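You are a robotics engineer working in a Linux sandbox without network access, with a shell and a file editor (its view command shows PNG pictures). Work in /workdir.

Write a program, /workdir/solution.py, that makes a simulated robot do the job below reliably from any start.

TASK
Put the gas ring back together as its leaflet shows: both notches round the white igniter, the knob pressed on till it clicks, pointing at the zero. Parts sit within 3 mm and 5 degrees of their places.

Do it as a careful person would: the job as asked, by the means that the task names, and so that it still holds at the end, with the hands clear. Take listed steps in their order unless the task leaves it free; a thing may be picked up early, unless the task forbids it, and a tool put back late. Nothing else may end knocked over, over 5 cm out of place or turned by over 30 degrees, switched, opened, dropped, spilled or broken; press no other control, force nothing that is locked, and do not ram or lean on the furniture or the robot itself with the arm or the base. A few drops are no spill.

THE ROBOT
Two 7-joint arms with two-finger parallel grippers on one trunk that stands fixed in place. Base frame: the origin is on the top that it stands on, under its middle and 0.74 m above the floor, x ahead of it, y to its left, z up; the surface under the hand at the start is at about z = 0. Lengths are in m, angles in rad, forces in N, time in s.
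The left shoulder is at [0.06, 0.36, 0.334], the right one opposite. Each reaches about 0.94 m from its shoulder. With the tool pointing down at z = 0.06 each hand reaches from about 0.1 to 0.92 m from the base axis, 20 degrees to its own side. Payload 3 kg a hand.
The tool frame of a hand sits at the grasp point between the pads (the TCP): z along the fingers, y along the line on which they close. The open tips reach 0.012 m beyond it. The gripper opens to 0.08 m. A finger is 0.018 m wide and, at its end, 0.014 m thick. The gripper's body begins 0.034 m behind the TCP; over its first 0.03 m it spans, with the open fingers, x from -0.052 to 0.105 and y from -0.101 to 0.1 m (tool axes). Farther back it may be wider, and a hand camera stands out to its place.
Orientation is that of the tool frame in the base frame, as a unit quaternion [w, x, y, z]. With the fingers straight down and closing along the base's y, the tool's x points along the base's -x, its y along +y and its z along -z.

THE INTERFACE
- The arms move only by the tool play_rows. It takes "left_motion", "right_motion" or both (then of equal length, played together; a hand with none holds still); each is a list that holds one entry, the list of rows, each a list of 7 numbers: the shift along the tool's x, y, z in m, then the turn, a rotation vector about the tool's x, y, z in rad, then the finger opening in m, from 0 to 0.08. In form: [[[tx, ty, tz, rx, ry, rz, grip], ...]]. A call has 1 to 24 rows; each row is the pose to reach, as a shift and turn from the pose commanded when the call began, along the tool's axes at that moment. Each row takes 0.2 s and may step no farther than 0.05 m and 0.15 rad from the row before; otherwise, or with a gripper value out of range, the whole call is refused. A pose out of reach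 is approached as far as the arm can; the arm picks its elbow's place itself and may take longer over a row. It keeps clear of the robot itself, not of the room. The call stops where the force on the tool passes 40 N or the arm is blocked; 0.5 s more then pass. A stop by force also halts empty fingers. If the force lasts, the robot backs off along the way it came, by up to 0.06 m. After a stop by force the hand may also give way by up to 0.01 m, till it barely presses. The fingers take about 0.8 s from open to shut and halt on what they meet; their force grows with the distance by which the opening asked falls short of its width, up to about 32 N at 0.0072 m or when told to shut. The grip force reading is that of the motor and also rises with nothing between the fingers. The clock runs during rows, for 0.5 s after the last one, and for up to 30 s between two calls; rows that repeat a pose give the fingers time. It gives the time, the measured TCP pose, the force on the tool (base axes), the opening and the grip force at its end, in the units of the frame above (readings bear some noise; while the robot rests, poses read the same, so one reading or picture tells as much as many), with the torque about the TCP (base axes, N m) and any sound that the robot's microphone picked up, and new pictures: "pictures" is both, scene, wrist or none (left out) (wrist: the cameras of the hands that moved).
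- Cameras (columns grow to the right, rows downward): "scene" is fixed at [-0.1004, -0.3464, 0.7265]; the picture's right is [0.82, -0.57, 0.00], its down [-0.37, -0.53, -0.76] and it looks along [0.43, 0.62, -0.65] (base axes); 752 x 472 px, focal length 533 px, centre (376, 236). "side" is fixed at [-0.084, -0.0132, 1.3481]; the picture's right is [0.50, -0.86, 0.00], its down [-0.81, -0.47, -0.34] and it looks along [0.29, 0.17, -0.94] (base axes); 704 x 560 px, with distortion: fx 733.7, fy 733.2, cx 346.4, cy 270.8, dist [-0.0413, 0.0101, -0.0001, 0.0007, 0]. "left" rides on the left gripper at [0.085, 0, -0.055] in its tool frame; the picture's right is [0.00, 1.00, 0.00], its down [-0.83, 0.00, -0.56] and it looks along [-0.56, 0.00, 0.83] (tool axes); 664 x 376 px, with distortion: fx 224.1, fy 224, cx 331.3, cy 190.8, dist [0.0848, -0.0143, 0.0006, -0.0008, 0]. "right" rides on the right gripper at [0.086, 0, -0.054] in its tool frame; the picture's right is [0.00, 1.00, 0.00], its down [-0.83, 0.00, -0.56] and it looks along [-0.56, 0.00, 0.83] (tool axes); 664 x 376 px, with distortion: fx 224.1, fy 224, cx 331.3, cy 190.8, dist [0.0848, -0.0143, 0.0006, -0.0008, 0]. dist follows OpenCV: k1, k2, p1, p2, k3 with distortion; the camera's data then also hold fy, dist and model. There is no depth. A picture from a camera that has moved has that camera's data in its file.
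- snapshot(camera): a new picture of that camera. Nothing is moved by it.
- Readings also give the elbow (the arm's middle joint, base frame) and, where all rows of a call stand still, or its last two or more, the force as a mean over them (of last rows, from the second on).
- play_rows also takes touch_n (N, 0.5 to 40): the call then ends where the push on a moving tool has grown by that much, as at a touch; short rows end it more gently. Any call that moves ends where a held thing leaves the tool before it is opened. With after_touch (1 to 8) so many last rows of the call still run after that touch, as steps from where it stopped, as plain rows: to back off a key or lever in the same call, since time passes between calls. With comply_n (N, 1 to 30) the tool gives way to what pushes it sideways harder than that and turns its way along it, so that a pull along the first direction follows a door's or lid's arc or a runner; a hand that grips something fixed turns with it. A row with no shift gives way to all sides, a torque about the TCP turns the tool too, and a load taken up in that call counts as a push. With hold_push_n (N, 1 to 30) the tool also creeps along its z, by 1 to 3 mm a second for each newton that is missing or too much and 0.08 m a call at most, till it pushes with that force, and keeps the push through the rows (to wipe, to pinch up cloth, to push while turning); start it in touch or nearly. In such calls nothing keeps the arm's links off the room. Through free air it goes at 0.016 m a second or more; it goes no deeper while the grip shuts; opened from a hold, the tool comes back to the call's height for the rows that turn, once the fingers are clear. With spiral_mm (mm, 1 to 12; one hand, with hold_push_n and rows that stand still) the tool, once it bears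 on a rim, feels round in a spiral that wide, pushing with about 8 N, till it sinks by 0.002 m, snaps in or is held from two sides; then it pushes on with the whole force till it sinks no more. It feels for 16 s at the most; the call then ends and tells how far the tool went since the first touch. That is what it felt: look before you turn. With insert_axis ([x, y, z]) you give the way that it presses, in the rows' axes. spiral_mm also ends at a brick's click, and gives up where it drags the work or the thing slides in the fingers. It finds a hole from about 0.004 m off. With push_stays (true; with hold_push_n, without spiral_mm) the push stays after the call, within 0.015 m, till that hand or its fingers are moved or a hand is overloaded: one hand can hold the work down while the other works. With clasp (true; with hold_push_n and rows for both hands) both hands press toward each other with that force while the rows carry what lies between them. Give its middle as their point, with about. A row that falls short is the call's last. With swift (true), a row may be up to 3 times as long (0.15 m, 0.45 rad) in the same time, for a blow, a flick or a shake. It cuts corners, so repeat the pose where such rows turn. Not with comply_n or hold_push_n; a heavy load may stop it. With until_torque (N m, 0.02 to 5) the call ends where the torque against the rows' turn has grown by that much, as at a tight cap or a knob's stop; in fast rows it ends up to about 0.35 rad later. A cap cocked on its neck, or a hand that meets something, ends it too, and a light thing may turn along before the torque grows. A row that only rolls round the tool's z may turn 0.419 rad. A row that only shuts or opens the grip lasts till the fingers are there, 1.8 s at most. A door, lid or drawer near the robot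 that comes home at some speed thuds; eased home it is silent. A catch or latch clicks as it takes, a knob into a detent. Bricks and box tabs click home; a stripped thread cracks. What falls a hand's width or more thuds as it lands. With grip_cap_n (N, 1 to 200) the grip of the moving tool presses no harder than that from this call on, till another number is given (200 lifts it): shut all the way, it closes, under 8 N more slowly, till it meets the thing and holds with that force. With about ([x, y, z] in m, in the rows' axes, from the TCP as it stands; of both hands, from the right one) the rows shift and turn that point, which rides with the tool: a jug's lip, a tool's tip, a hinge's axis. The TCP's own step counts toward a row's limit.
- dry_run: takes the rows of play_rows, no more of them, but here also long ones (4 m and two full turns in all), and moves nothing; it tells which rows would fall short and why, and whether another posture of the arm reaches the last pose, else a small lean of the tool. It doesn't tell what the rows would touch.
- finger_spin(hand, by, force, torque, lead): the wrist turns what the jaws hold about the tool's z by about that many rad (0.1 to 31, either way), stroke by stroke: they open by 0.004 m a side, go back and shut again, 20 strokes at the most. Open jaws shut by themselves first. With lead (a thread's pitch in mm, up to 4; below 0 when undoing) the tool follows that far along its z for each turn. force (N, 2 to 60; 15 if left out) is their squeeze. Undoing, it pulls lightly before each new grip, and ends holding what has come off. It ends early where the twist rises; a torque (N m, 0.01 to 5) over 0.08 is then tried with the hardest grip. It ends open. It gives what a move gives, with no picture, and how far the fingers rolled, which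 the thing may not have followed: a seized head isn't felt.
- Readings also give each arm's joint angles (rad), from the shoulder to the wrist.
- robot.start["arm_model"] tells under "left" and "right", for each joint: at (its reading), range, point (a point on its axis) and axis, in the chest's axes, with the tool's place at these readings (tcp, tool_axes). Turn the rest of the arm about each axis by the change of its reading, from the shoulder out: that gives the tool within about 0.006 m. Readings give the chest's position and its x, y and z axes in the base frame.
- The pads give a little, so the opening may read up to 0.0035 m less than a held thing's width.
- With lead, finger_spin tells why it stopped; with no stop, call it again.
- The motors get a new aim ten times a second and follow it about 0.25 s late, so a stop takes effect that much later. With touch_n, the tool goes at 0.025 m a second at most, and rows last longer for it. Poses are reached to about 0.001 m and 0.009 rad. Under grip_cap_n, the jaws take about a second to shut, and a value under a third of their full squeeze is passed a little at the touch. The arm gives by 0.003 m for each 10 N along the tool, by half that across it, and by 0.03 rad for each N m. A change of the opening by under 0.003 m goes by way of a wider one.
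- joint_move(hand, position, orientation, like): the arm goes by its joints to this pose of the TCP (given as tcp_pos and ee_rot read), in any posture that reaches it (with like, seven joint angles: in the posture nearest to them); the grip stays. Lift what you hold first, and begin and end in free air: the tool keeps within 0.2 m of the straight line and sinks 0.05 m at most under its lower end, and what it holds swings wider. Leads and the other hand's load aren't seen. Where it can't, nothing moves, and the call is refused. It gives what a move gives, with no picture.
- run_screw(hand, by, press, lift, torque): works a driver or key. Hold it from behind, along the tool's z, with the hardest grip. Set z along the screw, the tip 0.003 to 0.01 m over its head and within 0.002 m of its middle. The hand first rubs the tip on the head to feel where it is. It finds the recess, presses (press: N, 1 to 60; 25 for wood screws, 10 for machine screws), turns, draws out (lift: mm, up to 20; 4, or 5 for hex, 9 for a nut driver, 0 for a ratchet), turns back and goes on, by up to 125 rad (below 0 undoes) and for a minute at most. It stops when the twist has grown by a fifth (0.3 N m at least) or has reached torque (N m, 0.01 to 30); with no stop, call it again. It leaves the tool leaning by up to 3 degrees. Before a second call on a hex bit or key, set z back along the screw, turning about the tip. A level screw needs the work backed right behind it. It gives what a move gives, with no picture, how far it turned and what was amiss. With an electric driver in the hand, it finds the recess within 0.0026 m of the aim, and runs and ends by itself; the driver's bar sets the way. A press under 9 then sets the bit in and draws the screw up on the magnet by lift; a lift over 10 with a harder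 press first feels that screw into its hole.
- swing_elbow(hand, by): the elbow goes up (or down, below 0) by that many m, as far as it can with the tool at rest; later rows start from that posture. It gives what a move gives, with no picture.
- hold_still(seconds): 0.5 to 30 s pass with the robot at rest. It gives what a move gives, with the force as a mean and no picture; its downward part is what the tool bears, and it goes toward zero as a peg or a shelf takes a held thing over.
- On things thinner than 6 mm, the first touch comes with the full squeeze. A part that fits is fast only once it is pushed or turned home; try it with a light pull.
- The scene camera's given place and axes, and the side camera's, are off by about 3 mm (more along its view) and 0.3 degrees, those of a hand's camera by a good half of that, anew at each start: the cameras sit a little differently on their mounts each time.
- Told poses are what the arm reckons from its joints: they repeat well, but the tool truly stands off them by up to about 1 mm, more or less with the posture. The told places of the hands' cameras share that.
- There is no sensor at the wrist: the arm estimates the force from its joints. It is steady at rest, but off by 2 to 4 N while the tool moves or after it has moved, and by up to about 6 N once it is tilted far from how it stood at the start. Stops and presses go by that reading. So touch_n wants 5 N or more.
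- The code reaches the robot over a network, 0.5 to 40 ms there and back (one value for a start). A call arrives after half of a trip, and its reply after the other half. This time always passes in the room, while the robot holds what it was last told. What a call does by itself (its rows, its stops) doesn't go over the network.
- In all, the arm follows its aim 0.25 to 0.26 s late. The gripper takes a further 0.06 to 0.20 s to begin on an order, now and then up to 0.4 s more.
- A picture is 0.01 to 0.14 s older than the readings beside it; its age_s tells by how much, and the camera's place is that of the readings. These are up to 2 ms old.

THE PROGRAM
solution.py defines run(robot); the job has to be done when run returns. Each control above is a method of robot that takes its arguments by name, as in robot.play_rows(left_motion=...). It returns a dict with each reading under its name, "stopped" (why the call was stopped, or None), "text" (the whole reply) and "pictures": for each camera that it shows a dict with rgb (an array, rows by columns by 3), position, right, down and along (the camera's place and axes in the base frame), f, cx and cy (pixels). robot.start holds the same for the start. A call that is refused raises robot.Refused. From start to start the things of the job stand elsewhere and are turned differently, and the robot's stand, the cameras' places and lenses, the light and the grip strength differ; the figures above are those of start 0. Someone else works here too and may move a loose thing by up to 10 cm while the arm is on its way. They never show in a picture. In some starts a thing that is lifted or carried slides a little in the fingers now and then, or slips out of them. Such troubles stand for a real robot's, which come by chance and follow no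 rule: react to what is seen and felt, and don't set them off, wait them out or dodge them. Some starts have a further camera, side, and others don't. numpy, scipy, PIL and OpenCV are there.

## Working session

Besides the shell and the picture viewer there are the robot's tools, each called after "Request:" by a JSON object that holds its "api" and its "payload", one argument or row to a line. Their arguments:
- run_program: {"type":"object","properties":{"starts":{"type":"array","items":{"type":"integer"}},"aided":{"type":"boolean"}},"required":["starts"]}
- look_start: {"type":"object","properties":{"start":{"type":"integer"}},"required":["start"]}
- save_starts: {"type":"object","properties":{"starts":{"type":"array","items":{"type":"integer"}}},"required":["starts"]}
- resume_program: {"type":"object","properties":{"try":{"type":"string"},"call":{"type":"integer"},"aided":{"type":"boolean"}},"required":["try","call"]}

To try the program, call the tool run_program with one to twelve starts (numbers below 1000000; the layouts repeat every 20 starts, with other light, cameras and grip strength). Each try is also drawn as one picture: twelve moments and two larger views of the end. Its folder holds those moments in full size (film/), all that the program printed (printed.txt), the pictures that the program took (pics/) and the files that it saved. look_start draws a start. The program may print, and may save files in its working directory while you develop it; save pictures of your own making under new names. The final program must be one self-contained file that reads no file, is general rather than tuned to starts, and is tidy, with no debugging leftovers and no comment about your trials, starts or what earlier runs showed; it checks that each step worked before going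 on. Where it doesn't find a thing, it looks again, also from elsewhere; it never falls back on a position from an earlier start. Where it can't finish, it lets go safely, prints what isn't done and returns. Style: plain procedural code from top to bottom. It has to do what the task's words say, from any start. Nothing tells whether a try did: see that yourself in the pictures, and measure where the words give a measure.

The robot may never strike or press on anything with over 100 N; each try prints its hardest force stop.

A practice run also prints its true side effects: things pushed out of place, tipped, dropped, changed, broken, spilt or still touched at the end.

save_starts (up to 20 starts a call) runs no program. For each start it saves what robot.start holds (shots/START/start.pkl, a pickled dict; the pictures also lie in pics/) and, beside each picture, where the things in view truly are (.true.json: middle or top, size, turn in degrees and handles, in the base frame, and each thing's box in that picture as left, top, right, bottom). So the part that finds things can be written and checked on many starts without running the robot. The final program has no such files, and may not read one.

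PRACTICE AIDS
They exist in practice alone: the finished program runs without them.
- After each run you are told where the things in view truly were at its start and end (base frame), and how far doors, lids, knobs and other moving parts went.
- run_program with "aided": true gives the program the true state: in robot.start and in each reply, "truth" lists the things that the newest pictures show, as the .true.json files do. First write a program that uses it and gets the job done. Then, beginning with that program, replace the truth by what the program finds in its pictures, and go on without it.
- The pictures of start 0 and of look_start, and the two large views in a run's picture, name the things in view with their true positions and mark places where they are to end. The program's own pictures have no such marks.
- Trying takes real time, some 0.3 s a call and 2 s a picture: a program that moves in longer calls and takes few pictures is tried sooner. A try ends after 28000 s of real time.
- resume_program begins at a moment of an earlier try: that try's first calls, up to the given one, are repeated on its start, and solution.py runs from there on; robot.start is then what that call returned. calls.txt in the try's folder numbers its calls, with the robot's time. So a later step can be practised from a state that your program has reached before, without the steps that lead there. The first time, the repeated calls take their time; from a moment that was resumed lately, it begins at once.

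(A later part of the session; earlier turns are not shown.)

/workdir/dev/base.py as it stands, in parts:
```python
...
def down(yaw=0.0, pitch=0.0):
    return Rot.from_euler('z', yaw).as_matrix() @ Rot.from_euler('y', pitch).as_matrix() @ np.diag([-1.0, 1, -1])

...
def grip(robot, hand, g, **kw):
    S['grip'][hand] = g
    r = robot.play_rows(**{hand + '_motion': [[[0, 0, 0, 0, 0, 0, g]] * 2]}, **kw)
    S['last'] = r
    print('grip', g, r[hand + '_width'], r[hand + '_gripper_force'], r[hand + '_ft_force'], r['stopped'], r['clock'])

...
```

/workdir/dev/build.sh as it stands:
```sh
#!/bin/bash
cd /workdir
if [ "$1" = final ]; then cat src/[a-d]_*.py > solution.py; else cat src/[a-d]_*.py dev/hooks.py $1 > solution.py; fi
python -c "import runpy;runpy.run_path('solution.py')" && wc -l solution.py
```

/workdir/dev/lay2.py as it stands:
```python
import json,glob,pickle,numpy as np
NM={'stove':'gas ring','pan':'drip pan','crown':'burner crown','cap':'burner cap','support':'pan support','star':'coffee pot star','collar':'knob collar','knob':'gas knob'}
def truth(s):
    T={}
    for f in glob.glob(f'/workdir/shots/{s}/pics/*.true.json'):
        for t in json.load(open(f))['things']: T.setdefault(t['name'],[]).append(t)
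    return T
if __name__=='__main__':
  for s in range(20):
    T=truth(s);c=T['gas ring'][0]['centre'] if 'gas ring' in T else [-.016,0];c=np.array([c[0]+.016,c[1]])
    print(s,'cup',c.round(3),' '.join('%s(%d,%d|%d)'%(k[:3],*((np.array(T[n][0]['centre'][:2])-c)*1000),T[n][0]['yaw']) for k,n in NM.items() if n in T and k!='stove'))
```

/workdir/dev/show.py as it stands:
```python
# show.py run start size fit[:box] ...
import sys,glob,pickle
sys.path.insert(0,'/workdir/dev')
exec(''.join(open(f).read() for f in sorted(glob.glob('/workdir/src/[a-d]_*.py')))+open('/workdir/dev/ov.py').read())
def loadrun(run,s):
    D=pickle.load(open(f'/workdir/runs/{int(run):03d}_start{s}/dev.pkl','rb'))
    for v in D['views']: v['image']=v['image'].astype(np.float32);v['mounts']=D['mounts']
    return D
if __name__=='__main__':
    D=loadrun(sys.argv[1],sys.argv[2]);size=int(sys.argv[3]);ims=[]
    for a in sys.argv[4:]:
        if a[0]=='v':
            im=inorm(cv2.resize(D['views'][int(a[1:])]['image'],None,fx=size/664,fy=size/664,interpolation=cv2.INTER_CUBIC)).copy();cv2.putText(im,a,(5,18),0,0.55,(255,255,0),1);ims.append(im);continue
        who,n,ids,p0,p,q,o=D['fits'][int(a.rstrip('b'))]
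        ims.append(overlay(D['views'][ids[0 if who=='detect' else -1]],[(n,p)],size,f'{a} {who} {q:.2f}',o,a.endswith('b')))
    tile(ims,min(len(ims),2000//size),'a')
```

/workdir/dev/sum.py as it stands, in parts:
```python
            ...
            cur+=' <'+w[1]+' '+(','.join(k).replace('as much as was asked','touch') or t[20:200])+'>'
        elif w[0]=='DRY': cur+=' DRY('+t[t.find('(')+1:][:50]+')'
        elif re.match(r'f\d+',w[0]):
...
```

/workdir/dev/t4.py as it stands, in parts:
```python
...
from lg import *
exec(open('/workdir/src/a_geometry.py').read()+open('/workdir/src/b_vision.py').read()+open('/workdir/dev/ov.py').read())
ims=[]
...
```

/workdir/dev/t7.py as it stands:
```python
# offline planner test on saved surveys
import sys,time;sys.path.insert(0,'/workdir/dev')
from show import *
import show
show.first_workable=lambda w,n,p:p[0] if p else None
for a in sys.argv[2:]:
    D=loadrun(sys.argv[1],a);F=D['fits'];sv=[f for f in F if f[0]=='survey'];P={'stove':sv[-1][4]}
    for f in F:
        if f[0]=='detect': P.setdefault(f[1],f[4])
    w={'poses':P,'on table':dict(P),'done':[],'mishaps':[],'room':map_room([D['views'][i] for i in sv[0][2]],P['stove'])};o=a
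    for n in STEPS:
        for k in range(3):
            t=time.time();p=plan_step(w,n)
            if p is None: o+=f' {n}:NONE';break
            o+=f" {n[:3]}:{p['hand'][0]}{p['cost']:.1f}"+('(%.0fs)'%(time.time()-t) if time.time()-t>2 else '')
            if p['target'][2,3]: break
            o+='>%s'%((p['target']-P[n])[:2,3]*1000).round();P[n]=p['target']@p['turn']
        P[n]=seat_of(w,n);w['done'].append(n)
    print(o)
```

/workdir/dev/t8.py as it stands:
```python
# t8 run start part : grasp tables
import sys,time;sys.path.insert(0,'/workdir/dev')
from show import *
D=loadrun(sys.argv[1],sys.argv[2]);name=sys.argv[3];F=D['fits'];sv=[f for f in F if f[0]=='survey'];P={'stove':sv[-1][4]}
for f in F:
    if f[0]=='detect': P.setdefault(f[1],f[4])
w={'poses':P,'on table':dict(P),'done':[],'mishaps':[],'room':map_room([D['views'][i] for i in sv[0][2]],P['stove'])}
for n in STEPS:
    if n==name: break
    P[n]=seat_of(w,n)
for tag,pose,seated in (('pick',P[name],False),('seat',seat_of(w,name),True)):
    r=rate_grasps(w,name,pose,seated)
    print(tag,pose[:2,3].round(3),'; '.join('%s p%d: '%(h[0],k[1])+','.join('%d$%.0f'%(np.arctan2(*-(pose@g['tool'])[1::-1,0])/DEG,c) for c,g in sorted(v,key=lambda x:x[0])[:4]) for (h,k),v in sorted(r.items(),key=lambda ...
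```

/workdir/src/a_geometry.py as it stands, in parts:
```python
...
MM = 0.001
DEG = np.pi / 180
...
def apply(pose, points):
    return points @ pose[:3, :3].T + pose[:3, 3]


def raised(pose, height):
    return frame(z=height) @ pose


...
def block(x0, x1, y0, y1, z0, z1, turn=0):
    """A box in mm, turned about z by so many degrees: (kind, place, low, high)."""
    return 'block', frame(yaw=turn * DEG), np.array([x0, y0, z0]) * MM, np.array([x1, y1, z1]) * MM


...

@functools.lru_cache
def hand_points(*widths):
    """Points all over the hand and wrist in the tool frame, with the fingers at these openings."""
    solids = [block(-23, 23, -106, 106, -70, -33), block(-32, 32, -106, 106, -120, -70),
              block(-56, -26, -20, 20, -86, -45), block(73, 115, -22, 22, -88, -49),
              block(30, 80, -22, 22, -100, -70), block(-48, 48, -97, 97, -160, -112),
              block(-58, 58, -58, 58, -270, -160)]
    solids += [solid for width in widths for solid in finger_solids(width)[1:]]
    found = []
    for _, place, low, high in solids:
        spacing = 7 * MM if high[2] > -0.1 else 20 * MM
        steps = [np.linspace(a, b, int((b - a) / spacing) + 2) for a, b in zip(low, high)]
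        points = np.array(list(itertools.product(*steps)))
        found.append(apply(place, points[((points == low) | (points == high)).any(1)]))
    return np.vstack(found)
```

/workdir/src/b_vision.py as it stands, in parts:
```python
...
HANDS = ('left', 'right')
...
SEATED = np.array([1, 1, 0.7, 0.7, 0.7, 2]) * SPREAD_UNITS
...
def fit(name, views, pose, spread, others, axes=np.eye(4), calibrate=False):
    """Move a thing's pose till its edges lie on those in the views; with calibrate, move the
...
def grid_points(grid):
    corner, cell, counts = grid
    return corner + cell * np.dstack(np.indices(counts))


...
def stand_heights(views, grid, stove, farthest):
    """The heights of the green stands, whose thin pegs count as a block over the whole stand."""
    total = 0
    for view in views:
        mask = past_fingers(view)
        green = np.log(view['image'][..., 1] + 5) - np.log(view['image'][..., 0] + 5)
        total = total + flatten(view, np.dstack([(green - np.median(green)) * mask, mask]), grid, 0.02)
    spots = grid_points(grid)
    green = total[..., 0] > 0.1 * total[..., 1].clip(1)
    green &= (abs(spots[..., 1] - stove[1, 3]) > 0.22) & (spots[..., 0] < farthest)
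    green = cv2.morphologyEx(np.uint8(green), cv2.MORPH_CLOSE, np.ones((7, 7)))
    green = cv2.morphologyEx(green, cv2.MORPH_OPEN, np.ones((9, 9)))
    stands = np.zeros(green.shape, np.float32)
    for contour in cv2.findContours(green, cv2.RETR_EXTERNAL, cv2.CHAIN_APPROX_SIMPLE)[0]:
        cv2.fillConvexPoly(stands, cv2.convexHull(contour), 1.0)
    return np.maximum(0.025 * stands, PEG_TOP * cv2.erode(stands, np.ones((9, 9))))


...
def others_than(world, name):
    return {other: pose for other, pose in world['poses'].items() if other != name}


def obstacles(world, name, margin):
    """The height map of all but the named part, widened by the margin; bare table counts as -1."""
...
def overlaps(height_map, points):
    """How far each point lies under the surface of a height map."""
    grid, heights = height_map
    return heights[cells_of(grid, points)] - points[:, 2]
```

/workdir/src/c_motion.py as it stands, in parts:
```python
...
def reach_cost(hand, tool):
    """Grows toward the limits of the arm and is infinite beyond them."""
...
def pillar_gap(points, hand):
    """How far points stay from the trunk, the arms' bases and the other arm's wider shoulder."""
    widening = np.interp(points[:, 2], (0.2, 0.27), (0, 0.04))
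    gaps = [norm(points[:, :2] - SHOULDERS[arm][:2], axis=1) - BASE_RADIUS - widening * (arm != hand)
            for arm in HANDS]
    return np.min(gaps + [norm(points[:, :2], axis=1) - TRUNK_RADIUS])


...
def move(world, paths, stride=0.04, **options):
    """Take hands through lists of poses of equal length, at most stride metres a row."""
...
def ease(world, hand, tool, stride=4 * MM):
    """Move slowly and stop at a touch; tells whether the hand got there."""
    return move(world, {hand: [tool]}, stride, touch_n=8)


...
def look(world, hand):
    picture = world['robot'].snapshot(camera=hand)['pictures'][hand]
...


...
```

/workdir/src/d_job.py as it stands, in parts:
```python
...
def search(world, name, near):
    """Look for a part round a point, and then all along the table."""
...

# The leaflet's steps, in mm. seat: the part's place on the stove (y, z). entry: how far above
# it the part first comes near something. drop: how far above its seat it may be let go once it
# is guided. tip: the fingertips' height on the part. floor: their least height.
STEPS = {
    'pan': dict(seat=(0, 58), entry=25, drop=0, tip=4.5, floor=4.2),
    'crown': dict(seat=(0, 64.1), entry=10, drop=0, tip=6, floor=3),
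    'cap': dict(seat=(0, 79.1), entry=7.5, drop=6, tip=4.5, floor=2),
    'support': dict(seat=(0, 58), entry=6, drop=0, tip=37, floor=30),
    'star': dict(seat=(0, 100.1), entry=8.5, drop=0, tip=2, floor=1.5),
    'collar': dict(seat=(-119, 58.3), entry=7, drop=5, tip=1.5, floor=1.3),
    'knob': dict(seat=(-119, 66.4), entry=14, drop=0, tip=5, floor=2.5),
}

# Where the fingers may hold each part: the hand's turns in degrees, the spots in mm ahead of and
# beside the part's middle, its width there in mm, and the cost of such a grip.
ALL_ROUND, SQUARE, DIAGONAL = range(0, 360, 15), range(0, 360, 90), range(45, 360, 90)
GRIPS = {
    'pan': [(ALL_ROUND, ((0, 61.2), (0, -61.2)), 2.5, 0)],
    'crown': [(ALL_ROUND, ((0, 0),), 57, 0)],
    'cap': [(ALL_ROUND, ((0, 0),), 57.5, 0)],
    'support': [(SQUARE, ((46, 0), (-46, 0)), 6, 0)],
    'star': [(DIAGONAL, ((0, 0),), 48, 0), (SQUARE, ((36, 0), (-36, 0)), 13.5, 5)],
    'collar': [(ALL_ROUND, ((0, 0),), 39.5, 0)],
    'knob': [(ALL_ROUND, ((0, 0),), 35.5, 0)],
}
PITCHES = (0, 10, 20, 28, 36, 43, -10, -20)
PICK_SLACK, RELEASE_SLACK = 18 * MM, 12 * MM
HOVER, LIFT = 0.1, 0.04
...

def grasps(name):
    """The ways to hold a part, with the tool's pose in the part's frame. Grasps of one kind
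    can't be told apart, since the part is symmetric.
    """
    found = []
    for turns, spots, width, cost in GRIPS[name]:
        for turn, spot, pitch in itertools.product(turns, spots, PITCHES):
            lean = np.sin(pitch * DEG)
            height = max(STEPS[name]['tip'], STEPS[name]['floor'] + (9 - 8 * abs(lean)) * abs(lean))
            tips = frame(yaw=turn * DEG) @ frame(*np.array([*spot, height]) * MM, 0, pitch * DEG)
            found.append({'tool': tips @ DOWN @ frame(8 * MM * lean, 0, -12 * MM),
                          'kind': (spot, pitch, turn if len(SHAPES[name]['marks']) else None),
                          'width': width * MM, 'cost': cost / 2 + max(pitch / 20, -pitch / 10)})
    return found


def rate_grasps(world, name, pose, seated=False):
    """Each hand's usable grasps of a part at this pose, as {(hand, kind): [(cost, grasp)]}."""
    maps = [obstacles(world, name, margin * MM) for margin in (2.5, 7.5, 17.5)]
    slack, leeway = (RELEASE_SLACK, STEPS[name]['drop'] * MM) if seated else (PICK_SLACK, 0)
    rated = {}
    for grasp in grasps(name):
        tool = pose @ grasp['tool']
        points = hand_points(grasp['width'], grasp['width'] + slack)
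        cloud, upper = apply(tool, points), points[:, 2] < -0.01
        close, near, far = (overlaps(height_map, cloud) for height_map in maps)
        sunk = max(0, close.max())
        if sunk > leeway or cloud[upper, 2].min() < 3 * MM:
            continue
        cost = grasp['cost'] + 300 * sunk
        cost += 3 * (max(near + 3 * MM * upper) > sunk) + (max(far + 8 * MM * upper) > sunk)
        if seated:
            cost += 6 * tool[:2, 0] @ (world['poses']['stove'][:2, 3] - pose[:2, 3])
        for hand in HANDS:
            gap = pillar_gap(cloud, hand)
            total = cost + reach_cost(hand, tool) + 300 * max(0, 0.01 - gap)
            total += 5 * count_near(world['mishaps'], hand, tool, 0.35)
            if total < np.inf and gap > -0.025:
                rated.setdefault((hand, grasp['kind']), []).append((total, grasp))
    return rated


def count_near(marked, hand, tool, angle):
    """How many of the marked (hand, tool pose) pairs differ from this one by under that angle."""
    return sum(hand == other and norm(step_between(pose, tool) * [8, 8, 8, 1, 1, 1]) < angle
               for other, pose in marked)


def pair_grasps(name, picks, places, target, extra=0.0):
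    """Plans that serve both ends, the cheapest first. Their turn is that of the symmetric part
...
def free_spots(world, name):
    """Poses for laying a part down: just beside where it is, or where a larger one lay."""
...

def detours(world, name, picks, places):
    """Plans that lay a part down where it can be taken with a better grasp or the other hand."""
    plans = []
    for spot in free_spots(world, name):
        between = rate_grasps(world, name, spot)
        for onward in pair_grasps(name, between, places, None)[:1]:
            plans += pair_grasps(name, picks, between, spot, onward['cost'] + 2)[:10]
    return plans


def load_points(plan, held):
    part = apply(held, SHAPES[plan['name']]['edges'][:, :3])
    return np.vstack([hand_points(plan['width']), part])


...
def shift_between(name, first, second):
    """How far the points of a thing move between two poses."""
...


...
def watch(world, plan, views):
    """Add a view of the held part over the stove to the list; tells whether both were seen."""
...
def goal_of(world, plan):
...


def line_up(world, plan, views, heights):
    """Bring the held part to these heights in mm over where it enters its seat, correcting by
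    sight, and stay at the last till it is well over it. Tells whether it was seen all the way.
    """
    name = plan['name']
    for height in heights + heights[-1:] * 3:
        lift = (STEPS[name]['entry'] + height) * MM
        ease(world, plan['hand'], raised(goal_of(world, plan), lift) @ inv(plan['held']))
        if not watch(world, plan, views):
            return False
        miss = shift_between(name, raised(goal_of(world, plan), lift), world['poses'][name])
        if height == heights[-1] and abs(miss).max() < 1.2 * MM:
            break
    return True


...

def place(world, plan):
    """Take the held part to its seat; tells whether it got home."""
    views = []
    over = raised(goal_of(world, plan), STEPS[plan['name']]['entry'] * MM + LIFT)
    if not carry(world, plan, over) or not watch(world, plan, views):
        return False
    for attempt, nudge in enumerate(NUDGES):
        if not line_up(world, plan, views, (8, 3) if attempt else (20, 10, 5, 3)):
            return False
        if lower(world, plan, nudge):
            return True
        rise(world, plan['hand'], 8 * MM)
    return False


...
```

```bash
cd /workdir && cat >> dev/t8.py <<'E'
if len(sys.argv)>4:
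    pose=P[name];hm=obstacles(w,name,2.5*MM)
    for g in grasps(name):
        t=pose@g['tool'];pts=hand_points(g['width'],g['width']+PICK_SLACK);c=apply(t,pts);o=overlaps(hm,c)
        for h in HANDS:
            gap=pillar_gap(c,h)
            if gap>-.03 and reach_cost(h,t)<99 and (o>0).sum()<25: print(h,'yaw%.0f p%d gap%.3f n%d'%(np.arctan2(*-t[1::-1,0])/DEG,g['kind'][1],gap,(o>0).sum()),c[o.argmax()].round(3),(pts[o.argmax()]/MM).round(),'zmin %.3f'%c[pts[:,2]<-.01,2].min())
    grid,H=w['room'];S=grid_points(grid)
    for lv in (.025,.122): m=abs(H-lv)<1e-5;m&=S[...,0]<.5;print(lv,S[m].min(0),S[m].max(0))
E
python dev/t8.py 9 1 collar 1 | tail -n +3; grep -ho '"name": "[a-z ]*\(board\|stand\|block\|holder\)[^}]*' shots/*/pics/*.true.json | head -3; python - <<'E'
import sys;sys.path.insert(0,'/workdir/dev')
from lay2 import truth
T=truth(0);T.update(truth(5))
print({k:sorted({tuple(t['centre']+t['size']) for t in v}) for k,v in T.items() if 'peg' in k})
E
```

```text
left yaw45 p43 gap-0.002 n3 [ 0.284 -0.431  0.052] [  16. -106.  -33.] zmin 0.011
right yaw45 p43 gap-0.002 n3 [ 0.284 -0.431  0.052] [  16. -106.  -33.] zmin 0.011
left yaw165 p-10 gap-0.012 n22 [ 0.226 -0.441  0.09 ] [ 32.  65. -82.] zmin 0.023
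0.025 [ 0.22      -0.5056303] [ 0.43      -0.4231303]
0.122 [ 0.23      -0.4956303] [ 0.42      -0.4331303]
"name": "peg holder", "centre": [0.276, -0.415, 0.011], "size": [0.08, 0.212, 0.022], "yaw": -90.0, "tilt": 0, "foot_top_z": [0.0, 0.022]
"name": "peg holder", "centre": [0.276, -0.415, 0.011], "size": [0.08, 0.212, 0.022], "yaw": -90.0, "tilt": 0, "foot_top_z": [0.0, 0.022]
"name": "peg holder", "centre": [0.276, -0.415, 0.011], "size": [0.08, 0.212, 0.022], "yaw": -90.0, "tilt": 0, "foot_top_z": [0.0, 0.022], "box": [445, 51, 558, 101]
{'short peg': [(0.326, -0.087, 0.041, 0.01, 0.01, 0.07), (0.326, -0.043, 0.041, 0.01, 0.01, 0.07), (0.37, -0.087, 0.041, 0.01, 0.01, 0.07), (0.414, -0.043, 0.041, 0.01, 0.01, 0.07)], 'tall peg': [(0.282, -0.087, 0.062, 0.01, 0.01, 0.112), (0.282, -0.043, 0.062, 0.01, 0.01, 0.112), (0.37, -0.043, 0.062, 0.01, 0.01, 0.112), (0.414, -0.087, 0.062, 0.01, 0.01, 0.112)]}
```

```bash
cd /workdir && python - <<'E'
p='src/a_geometry.py';s=open(p).read()
s=s.replace("block(-23, 23, -106, 106, -70, -33), block(-32, 32, -106, 106, -120, -70)","block(-22, 22, -103, 103, -70, -33), block(-32, 32, -105, 105, -120, -70)")
open(p,'w').write(s)
p='src/b_vision.py';s=open(p).read()
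s=s.replace("PEG_TOP * cv2.erode(stands, np.ones((9, 9)))","PEG_TOP * cv2.erode(stands, np.ones((11, 11)))")
open(p,'w').write(s)
p='src/d_job.py';s=open(p).read()
a=s.index("# The leaflet's steps");b=s.index("PITCHES =")
s=s[:a]+'''# The leaflet's steps, in mm. seat: the part's place on the stove (y, z). entry: how far above
# it the part first comes near something. drop: how far above its seat it may be let go, already
# guided, where the hand has no room to go lower.
STEPS = {
    'pan': dict(seat=(0, 58), entry=25, drop=0),
    'crown': dict(seat=(0, 64.1), entry=10, drop=0),
    'cap': dict(seat=(0, 79.1), entry=7.5, drop=6),
    'support': dict(seat=(0, 58), entry=6, drop=0),
    'star': dict(seat=(0, 100.1), entry=8.5, drop=0),
    'collar': dict(seat=(-119, 58.3), entry=7, drop=18),
    'knob': dict(seat=(-119, 66.4), entry=14, drop=0),
}

# Where the fingers may hold each part: the hand's turns in degrees; in mm the spots ahead of and
# beside the part's middle, the fingertips' height and the part's width; the cost of such a grip.
ALL_ROUND, SQUARE, DIAGONAL = range(0, 360, 15), range(0, 360, 90), range(45, 360, 90)
MIDDLE = ((0, 0),)
GRIPS = {
    'pan': [(ALL_ROUND, ((0, 61.2), (0, -61.2)), 4.4, 2.5, 0)],
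    'crown': [(ALL_ROUND, MIDDLE, 6, 57, 0)],
    'cap': [(ALL_ROUND, MIDDLE, 4, 57.5, 0)],
    'support': [(SQUARE, ((46, 0), (-46, 0)), 37, 6, 0)],
    'star': [(DIAGONAL, MIDDLE, 2, 48, 0), (SQUARE, ((36, 0), (-36, 0)), 2, 13.5, 5)],
    'collar': [(ALL_ROUND, MIDDLE, 1.4, 39.5, 0)],
    'knob': [(ALL_ROUND, MIDDLE, 4.5, 35.5, 0), (ALL_ROUND, MIDDLE, 11, 35.5, 3)],
}
'''+s[b:]
s=s.replace("for turns, spots, width, cost in GRIPS[name]:","for turns, spots, tip, width, cost in GRIPS[name]:")
s=s.replace("height = max(STEPS[name]['tip'], STEPS[name]['floor'] + (9 - 8 * abs(lean)) * abs(lean))","height = tip + (9 - 8 * abs(lean)) * abs(lean)")
a=s.index("def rate_grasps(");b=s.index("def count_near(")
s=s[:a]+'''def rate_grasps(world, name, pose, seated=False):
    """Each hand's usable grasps of a part at this pose, as {(hand, kind): [(cost, grasp)]}."""
    maps = [obstacles(world, name, margin * MM) for margin in (0, 2.5, 7.5, 17.5)]
    slack, leeway = (RELEASE_SLACK, STEPS[name]['drop'] * MM) if seated else (PICK_SLACK, 0)
    rated = {}
    for grasp in grasps(name):
        tool = pose @ grasp['tool']
        points = hand_points(grasp['width'], grasp['width'] + slack)
        cloud, upper = apply(tool, points), points[:, 2] < -0.01
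        bare, close, near, far = (overlaps(height_map, cloud) for height_map in maps)
        if bare.max() > leeway or cloud[upper, 2].min() < 3 * MM:
            continue
        drop = np.clip(close.max(), 0, leeway)
        cost = (grasp['cost'] + 300 * drop + 10 * (close.max() > drop)
                + 3 * ((near + 3 * MM * upper).max() > drop) + ((far + 8 * MM * upper).max() > drop))
        if seated:
            cost += 6 * tool[:2, 0] @ (world['poses']['stove'][:2, 3] - pose[:2, 3])
        for hand in HANDS:
            gap = pillar_gap(cloud, hand)
            total = cost + reach_cost(hand, tool) + 300 * max(0, 0.01 - gap)
            total += 5 * count_near(world['mishaps'], hand, tool, 0.35)
            if total < np.inf and gap > -0.025:
                rated.setdefault((hand, grasp['kind']), []).append((total, grasp))
    return rated


'''+s[b:]
s=s.replace("'kind': (spot, pitch, turn if","'kind': (spot, pitch, tip, turn if").replace("def grasps(name):","@functools.lru_cache\ndef grasps(name):")
a=s.index("def line_up(");b=s.index("def place(")
s=s[:a]+'''def release_height(world, plan):
    """How far above its seat the part is when the hand has no more room to go down."""
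    points = hand_points(plan['width'], plan['width'] + RELEASE_SLACK)
    cloud = apply(goal_of(world, plan) @ inv(plan['held']), points)
    depth = overlaps(obstacles(world, plan['name'], 2.5 * MM), cloud).max()
    return np.clip(depth, 0, STEPS[plan['name']]['drop'] * MM)


def line_up(world, plan, views, heights):
    """Bring the held part to these heights in mm over where it enters its seat, correcting by
    sight, and stay at the last till it is well over it. Tells whether it was seen all the way.
    """
    name = plan['name']
    for height in heights + heights[-1:] * 3:
        lift = max(STEPS[name]['entry'] * MM, release_height(world, plan)) + height * MM
        ease(world, plan['hand'], raised(goal_of(world, plan), lift) @ inv(plan['held']))
        if not watch(world, plan, views):
            return False
        miss = shift_between(name, raised(goal_of(world, plan), lift), world['poses'][name])
        if height == heights[-1] and abs(miss).max() < 1.2 * MM:
            break
    return True


def press_knob(world, hand):
    """Press the knob on, a little harder each time; tells whether it clicked."""
    heard = world['reply']['text']
    for _ in range(3):
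        if 'snap' not in heard:
            ease(world, hand, raised(world['tools'][hand], -3 * MM), stride=0.6 * MM)
            heard = world['reply']['text']
    return 'snap' in heard


def lower(world, plan, nudge):
    """Lower the lined-up part by touch; tells whether it is home."""
    name, hand, held = plan['name'], plan['hand'], plan['held']
    goal, stop = goal_of(world, plan), release_height(world, plan)
    tool = goal @ inv(held)
    tool[:2, 3] += tool[:2, :2] @ nudge * MM
    heights = max(stop, STEPS[name]['entry'] * MM) + 1.5 * MM, stop or -0.5 * MM
    move(world, {hand: [raised(tool, height) for height in heights]}, stride=2 * MM, touch_n=8)
    view = look(world, hand)
    pose, quality = fit(name, [view], view['tool'] @ held, SEATED, others_than(world, name))
    gap = shift_between(name, goal, pose)[:, 2].max() - stop
    if name == 'knob':
        return gap < 7 * MM and press_knob(world, hand)
    return quality > 0.25 and gap < 3.2 * MM


'''+s[b:]
open(p,'w').write(s)
E
dev/build.sh; python dev/t7.py 9 0 1 5 11 13 14; python dev/t8.py 9 1 collar | head -1; python dev/t8.py 9 11 collar | tail -1;  python dev/t8.py 9 11 knob | tail -1
```

```text
1483 solution.py
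0 pan:l0.8 cro:l4.5 cap:l1.8 sup:l3.0 sta:r2.7 col:r4.8 kno:r4.2
1 pan:l0.7 cro:r8.5 cap:l4.2 sup:r0.6 sta:l3.7 col:l19.5(2s)>[ 74. 124.] col:l1.4 kno:l4.4
5 pan:l0.3 cro:l6.3 cap:l2.1 sup:l1.5 sta:l2.4 col:r8.2 kno:l11.0(40s)>[164.  11.] kno:r7.5
11 pan:l2.4 cro:l9.1 cap:l2.0 sup:l0.5 sta:l2.0 col:l12.6(3s) kno:l13.3(41s)>[-134.  126.] kno:l10.8
13 pan:l0.8 cro:l2.6 cap:l1.3 sup:r0.8 sta:l1.8 col:l2.2 kno:r2.3
14 pan:l1.9 cro:l4.6 cap:l1.3 sup:r1.3 sta:r1.5 col:l2.2 kno:r2.0
pick [ 0.198 -0.366] l p43: 44$13; r p43: 44$19
seat [0.243 0.459] l p28: 30$11,-29$15,45$22; l p20: 30$13,45$13,15$14,0$15; l p-20: -134$15
seat [0.243 0.459] l p28: 30$8; l p20: 30$8; l p20: 30$10; l p20: 45$10; l p20: 15$11; l p20: 45$12; l p20: 0$12; l p-20: -134$12; l p28: -29$13; l p-20: -134$14; l p20: -14$14; l p28: 45$18
```

```bash
cd /workdir && python - <<'E'
p='src/d_job.py';s=open(p).read()
a=s.index("def detours(");b=s.index("def load_points(")
s=s[:a]+'''def least_cost(rated):
    return min((cost for choices in rated.values() for cost, _ in choices), default=np.inf)


def detours(world, name, picks, places):
    """Plans that lay a part down where it can be taken with a better grasp or the other hand."""
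    good_enough = least_cost(picks) + least_cost(places) + 6
    plans = []
    for spot in free_spots(world, name):
        if good_enough == np.inf or sum(plan['cost'] < good_enough for plan in plans) > 2:
            break
        between = rate_grasps(world, name, spot)
        for onward in pair_grasps(name, between, places, None)[:1]:
            plans += pair_grasps(name, picks, between, spot, onward['cost'] + 2)
    return plans


'''+s[b:]
open(p,'w').write(s)
p='dev/sum.py';s=open(p).read()
s=s.replace("""cur+=' DRY('+t[t.find('(')+1:][:50]+')'""","""cur+=' D'+re.search(r'\\(row (\\d+)',t).group(1)+('A' if 'other arm' in t else 'B' if 'body' in t else 'S' if 'stretch' in t else 'J')""")
open(p,'w').write(s)
E
dev/build.sh; python dev/t7.py 9 5 11
```

```text
1490 solution.py
5 pan:l0.3 cro:l6.3 cap:l2.1 sup:l1.5 sta:l2.4 col:r8.2 kno:l11.6(17s)>[-155.   42.] kno:r7.9
11 pan:l2.4 cro:l9.1 cap:l2.0 sup:l0.5 sta:l2.0 col:l12.6 kno:l14.0(10s)>[-349.  586.] kno:l11.2
```

Request:
{"api": "run_program", "payload": {
  "starts": [0,1,5,11,10,2],
  "aided": true
}}

```text
start 0: the program ran to its end; ended at 478 s after 357 calls; force stops 0; side effects: none; picture: runs/011_start0/film.png
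truly, at the start (base frame, m): drip pan middle [0.186, 0.032, 0.007], turned 128.0 degrees; burner crown middle [0.391, 0.421, 0.011], turned -75.0 degrees; burner cap middle [0.5, 0.558, 0.007], turned -35.0 degrees; pan support middle [0.224, 0.489, 0.025], turned 10.0 degrees; coffee pot star middle [0.356, 0.08, 0.006], turned 167.0 degrees; knob collar middle [0.354, -0.038, 0.004], turned -137.0 degrees; gas knob middle [0.458, 0.081, 0.011], turned -100.0 degrees; gas ring leaflet middle [0.616, 0.221, 0.133], turned -87.0 degrees; toy pail middle [0.436, 0.65, 0.017], turned 120.0 degrees; grey stone ring middle [0.346, 0.665, 0.006], turned 90.0 degrees; short peg middle [0.414, -0.143, 0.041], turned 90.0 degrees; red stone ring middle [0.251, 0.665, 0.006], turned 123.0 degrees; tall peg middle [0.37, -0.143, 0.062], turned 90.0 degrees; gas ring middle [0.346, 0.26, 0.042], turned -90.0 degrees; tall peg middle [0.414, -0.187, 0.062], turned 90.0 degrees; roof knob middle [0.426, 0.71, 0.009], turned 90.0 degrees
truly, at the end (base frame, m): drip pan middle [0.362, 0.261, 0.065], turned -91.0 degrees; burner crown middle [0.362, 0.26, 0.075], turned -90.0 degrees; burner cap middle [0.362, 0.261, 0.086], turned -173.0 degrees; pan support middle [0.362, 0.261, 0.083], turned -90.0 degrees; coffee pot star middle [0.363, 0.26, 0.106], turned 180.0 degrees; knob collar middle [0.243, 0.261, 0.062], turned 133.0 degrees; gas knob middle [0.243, 0.26, 0.078], turned -96.0 degrees; gas ring middle [0.346, 0.26, 0.042], turned -90.0 degrees; gas ring leaflet middle [0.616, 0.221, 0.133], turned -87.0 degrees; toy pail middle [0.436, 0.65, 0.017], turned 120.0 degrees; grey stone ring middle [0.346, 0.665, 0.006], turned 90.0 degrees; tall peg middle [0.282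, -0.143, 0.062], turned 90.0 degrees; roof knob middle [0.426, 0.71, 0.009], turned 90.0 degrees; short peg middle [0.238, -0.143, 0.041], turned 90.0 degrees; short peg middle [0.326, -0.143, 0.041], turned 90.0 degrees; red stone ring middle [0.251, 0.665, 0.006], turned 123.0 degrees
The gas ring is back together.

start 1: the program ran to its end; ended at 418 s after 284 calls; force stops 0; side effects: none; picture: runs/011_start1/film.png
truly, at the start (base frame, m): drip pan middle [0.272, -0.242, 0.007], turned 162.0 degrees; burner crown middle [0.365, 0.112, 0.011], turned -5.0 degrees; burner cap middle [0.585, 0.252, 0.007], turned 110.0 degrees; pan support middle [0.215, 0.161, 0.025], turned 92.0 degrees; coffee pot star middle [0.436, -0.215, 0.006], turned 130.0 degrees; knob collar middle [0.199, -0.365, 0.004], turned -8.0 degrees; gas knob middle [0.405, -0.341, 0.011], turned -109.0 degrees; gas ring leaflet middle [0.622, -0.036, 0.133], turned -90.0 degrees; tall peg middle [0.414, -0.487, 0.062], turned 90.0 degrees; short peg middle [0.414, -0.443, 0.041], turned 90.0 degrees; tall peg middle [0.37, -0.443, 0.062], turned 90.0 degrees; short peg middle [0.37, -0.487, 0.041], turned 90.0 degrees; short peg middle [0.326, -0.443, 0.041], turned 90.0 degrees; short peg middle [0.326, -0.487, 0.041], turned 90.0 degrees; tall peg middle [0.282, -0.443, 0.062], turned 90.0 degrees; tall peg middle [0.282, -0.487, 0.062], turned 90.0 degrees
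truly, at the end (base frame, m): drip pan middle [0.362, -0.041, 0.065], turned -90.0 degrees; burner crown middle [0.362, -0.041, 0.075], turned -90.0 degrees; burner cap middle [0.362, -0.04, 0.086], turned 110.0 degrees; pan support middle [0.362, -0.04, 0.083], turned 90.0 degrees; coffee pot star middle [0.361, -0.041, 0.106], turned 180.0 degrees; knob collar middle [0.199, -0.365, 0.004], turned -8.0 degrees; gas knob middle [0.405, -0.341, 0.011], turned -109.0 degrees; tall peg middle [0.414, -0.487, 0.062], turned 90.0 degrees; tall peg middle [0.37, -0.443, 0.062], turned 90.0 degrees; short peg middle [0.414, -0.443, 0.041], turned 90.0 degrees; short peg middle [0.37, -0.487, 0.041], turned 90.0 degrees; short peg middle [0.326, -0.443, 0.041], turned 90.0 degrees; tall peg middle [0.282, -0.443, 0.062], turned 90.0 degrees; short peg middle [0.326, -0.487, 0.041], turned 90.0 degrees; tall peg middle [0.282, -0.487, 0.062], turned 90.0 degrees; roof knob middle [0.426, 0.41, 0.009], turned 90.0 degrees
Not fitted: collar, knob

start 5: the program ran to its end; ended at 480 s after 305 calls; force stops 0; side effects: none; picture: runs/011_start5/film.png
truly, at the start (base frame, m): drip pan middle [0.241, 0.08, 0.007], turned -118.0 degrees; burner crown middle [0.43, 0.507, 0.011], turned -5.0 degrees; burner cap middle [0.358, 0.591, 0.007], turned -161.0 degrees; pan support middle [0.198, 0.597, 0.025], turned -177.0 degrees; coffee pot star middle [0.422, 0.154, 0.006], turned 126.0 degrees; knob collar middle [0.56, 0.049, 0.004], turned 10.0 degrees; gas knob middle [0.396, 0.037, 0.011], turned -115.0 degrees; tall peg middle [0.414, -0.087, 0.062], turned 90.0 degrees; tall peg middle [0.37, -0.043, 0.062], turned 90.0 degrees;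 short peg middle [0.414, -0.043, 0.041], turned 90.0 degrees; short peg middle [0.37, -0.087, 0.041], turned 90.0 degrees; short peg middle [0.326, -0.043, 0.041], turned 90.0 degrees; gas ring middle [0.346, 0.36, 0.042], turned -90.0 degrees; tall peg middle [0.282, -0.043, 0.062], turned 90.0 degrees; short peg middle [0.326, -0.087, 0.041], turned 90.0 degrees; tall peg middle [0.282, -0.087, 0.062], turned 90.0 degrees
truly, at the end (base frame, m): drip pan middle [0.363, 0.36, 0.065], turned -90.0 degrees; burner crown middle [0.363, 0.359, 0.075], turned -90.0 degrees; burner cap middle [0.362, 0.359, 0.086], turned -162.0 degrees; pan support middle [0.362, 0.359, 0.083], turned 90.0 degrees; coffee pot star middle [0.363, 0.359, 0.106], turned -180.0 degrees; knob collar middle [0.244, 0.361, 0.062], turned 135.0 degrees; gas knob middle [0.243, 0.36, 0.078], turned -94.0 degrees; gas ring leaflet middle [0.633, 0.375, 0.133], turned -92.0 degrees; gas ring middle [0.346, 0.36, 0.042], turned -90.0 degrees; saucer rack leaflet middle [0.63, -0.3, 0.133], turned -90.0 degrees; peg rail middle [0.463, -0.3, 0.009], turned 90.0 degrees; peg rail middle [0.401, -0.3, 0.009], turned 90.0 degrees; drip slab middle [0.281, -0.3, 0.013], turned -90.0 degrees; tall peg middle [0.414, -0.087, 0.062], turned 90.0 degrees
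The gas ring is back together.

start 11: the program ran to its end; ended at 449 s after 325 calls; force stops 0; side effects: none; picture: runs/011_start11/film.png
truly, at the start (base frame, m): drip pan middle [0.217, 0.169, 0.007], turned -165.0 degrees; burner crown middle [0.467, 0.619, 0.011], turned -80.0 degrees; burner cap middle [0.368, 0.644, 0.007], turned -142.0 degrees; pan support middle [0.168, 0.683, 0.025], turned 79.0 degrees; coffee pot star middle [0.384, 0.223, 0.006], turned 117.0 degrees; knob collar middle [0.501, 0.212, 0.004], turned 97.0 degrees; gas knob middle [0.517, 0.097, 0.011], turned 106.0 degrees; tall peg middle [0.414, 0.013, 0.062], turned 90.0 degrees; short peg middle [0.414, 0.057, 0.041], turned 90.0 degrees; tall peg middle [0.37, 0.057, 0.062], turned 90.0 degrees; gas ring leaflet middle [0.63, 0.46, 0.133], turned -90.0 degrees; short peg middle [0.37, 0.013, 0.041], turned 90.0 degrees; gas ring middle [0.346, 0.46, 0.042], turned -90.0 degrees; short peg middle [0.326, 0.057, 0.041], turned 90.0 degrees; saucer rack leaflet middle [0.63, -0.2, 0.133], turned -90.0 degrees; short peg middle [0.326, 0.013, 0.041], turned 90.0 degrees
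truly, at the end (base frame, m): drip pan middle [0.362, 0.46, 0.065], turned -90.0 degrees; burner crown middle [0.362, 0.46, 0.075], turned -90.0 degrees; burner cap middle [0.362, 0.459, 0.086], turned -96.0 degrees; pan support middle [0.362, 0.459, 0.083], turned 90.0 degrees; coffee pot star middle [0.363, 0.459, 0.106], turned 180.0 degrees; knob collar middle [0.242, 0.46, 0.062], turned -102.0 degrees; gas knob middle [0.243, 0.46, 0.078], turned -90.0 degrees; gas ring leaflet middle [0.63, 0.46, 0.133], turned -90.0 degrees; gas ring middle [0.346, 0.46, 0.042], turned -90.0 degrees; saucer rack leaflet middle [0.63, -0.2, 0.133], turned -90.0 degrees; peg rail middle [0.463, -0.2, 0.009], turned 90.0 degrees; peg rail middle [0.401, -0.2, 0.009], turned 90.0 degrees; drip slab middle [0.281, -0.2, 0.013], turned -90.0 degrees
The gas ring is back together.

start 10: the program ran to its end; ended at 325 s after 233 calls; force stops 0; side effects: none; picture: runs/011_start10/film.png
truly, at the start (base frame, m): drip pan middle [0.206, -0.257, 0.007], turned -104.0 degrees; burner crown middle [0.459, 0.11, 0.011], turned -98.0 degrees; burner cap middle [0.483, 0.28, 0.007], turned 85.0 degrees; pan support middle [0.292, 0.163, 0.025], turned -91.0 degrees; coffee pot star middle [0.415, -0.244, 0.006], turned -149.0 degrees; knob collar middle [0.59, -0.378, 0.004], turned 37.0 degrees; gas knob middle [0.246, -0.373, 0.011], turned 10.0 degrees; tall peg middle [0.414, -0.487, 0.062], turned 90.0 degrees; tall peg middle [0.37, -0.443, 0.062], turned 90.0 degrees; short peg middle [0.414, -0.443, 0.041], turned 90.0 degrees; short peg middle [0.37, -0.487, 0.041], turned 90.0 degrees; short peg middle [0.326, -0.487, 0.041], turned 90.0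 degrees; gas ring leaflet middle [0.623, -0.002, 0.133], turned -92.0 degrees; short peg middle [0.326, -0.443, 0.041], turned 90.0 degrees; tall peg middle [0.282, -0.487, 0.062], turned 90.0 degrees; tall peg middle [0.282, -0.443, 0.062], turned 90.0 degrees
truly, at the end (base frame, m): drip pan middle [0.362, -0.04, 0.065], turned -88.0 degrees; burner crown middle [0.361, -0.04, 0.075], turned -90.0 degrees; burner cap middle [0.361, -0.04, 0.086], turned 25.0 degrees; pan support middle [0.362, -0.041, 0.083], turned -90.0 degrees; coffee pot star middle [0.362, -0.041, 0.106], turned 180.0 degrees; knob collar middle [0.59, -0.378, 0.004], turned 37.0 degrees; gas knob middle [0.246, -0.373, 0.011], turned 10.0 degrees; tall peg middle [0.414, -0.487, 0.062], turned 90.0 degrees; tall peg middle [0.37, -0.443, 0.062], turned 90.0 degrees; short peg middle [0.414, -0.443, 0.041], turned 90.0 degrees; short peg middle [0.37, -0.487, 0.041], turned 90.0 degrees; short peg middle [0.326, -0.443, 0.041], turned 90.0 degrees; tall peg middle [0.282, -0.443, 0.062], turned 90.0 degrees; short peg middle [0.326, -0.487, 0.041], turned 90.0 degrees; tall peg middle [0.282, -0.487, 0.062], turned 90.0 degrees; roof knob middle [0.426, 0.41, 0.009], turned 90.0 degrees
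Not fitted: collar, knob

start 2: the program ran to its end; ended at 745 s after 458 calls; force stops 0; side effects: none; picture: runs/011_start2/film.png
truly, at the start (base frame, m): drip pan middle [0.119, -0.212, 0.007], turned 84.0 degrees; burner crown middle [0.399, 0.121, 0.011], turned 147.0 degrees; burner cap middle [0.496, 0.275, 0.007], turned 65.0 degrees; pan support middle [0.253, 0.169, 0.025], turned -177.0 degrees; coffee pot star middle [0.431, -0.236, 0.006], turned 112.0 degrees; knob collar middle [0.548, -0.279, 0.004], turned 90.0 degrees; gas knob middle [0.608, -0.344, 0.011], turned -74.0 degrees; tall peg middle [0.37, -0.443, 0.062], turned 90.0 degrees; short peg middle [0.414, -0.443, 0.041], turned 90.0 degrees; tall peg middle [0.282, -0.443, 0.062], turned 90.0 degrees; tall peg middle [0.414, -0.487, 0.062], turned 90.0 degrees; short peg middle [0.326, -0.443, 0.041], turned 90.0 degrees; gas ring leaflet middle [0.632, -0.021, 0.133], turned -88.0 degrees; short peg middle [0.37, -0.487, 0.041], turned 90.0 degrees; tall peg middle [0.282, -0.487, 0.062], turned 90.0 degrees; short peg middle [0.326, -0.487, 0.041], turned 90.0 degrees
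truly, at the end (base frame, m): drip pan middle [0.362, -0.04, 0.065], turned -91.0 degrees; burner crown middle [0.362, -0.04, 0.075], turned -90.0 degrees; burner cap middle [0.362, -0.04, 0.086], turned 34.0 degrees; pan support middle [0.361, -0.04, 0.083], turned -180.0 degrees; coffee pot star middle [0.361, -0.04, 0.106], turned 90.0 degrees; knob collar middle [0.243, -0.04, 0.062], turned -15.0 degrees; gas knob middle [0.381, -0.166, 0.018], turned 6.0 degrees; grey stone ring middle [0.346, 0.365, 0.006], turned 90.0 degrees; well leaflet middle [0.629, 0.6, 0.133], turned -90.0 degrees; roof knob middle [0.426, 0.465, 0.009], turned 90.0 degrees; red stone ring middle [0.251, 0.365, 0.006], turned 123.0 degrees; grey stone ring middle [0.346, 0.455, 0.006], turned 112.0 degrees; roof knob middle [0.426, 0.41, 0.009], turned 90.0 degrees; toy pail middle [0.436, 0.35, 0.017], turned 120.0 degrees; cream stone ring middle [0.251, 0.455, 0.006], turned 101.0 degrees; windlass middle [0.446, 0.594, 0.006], turned -90.0 degrees
Not fitted: knob
```

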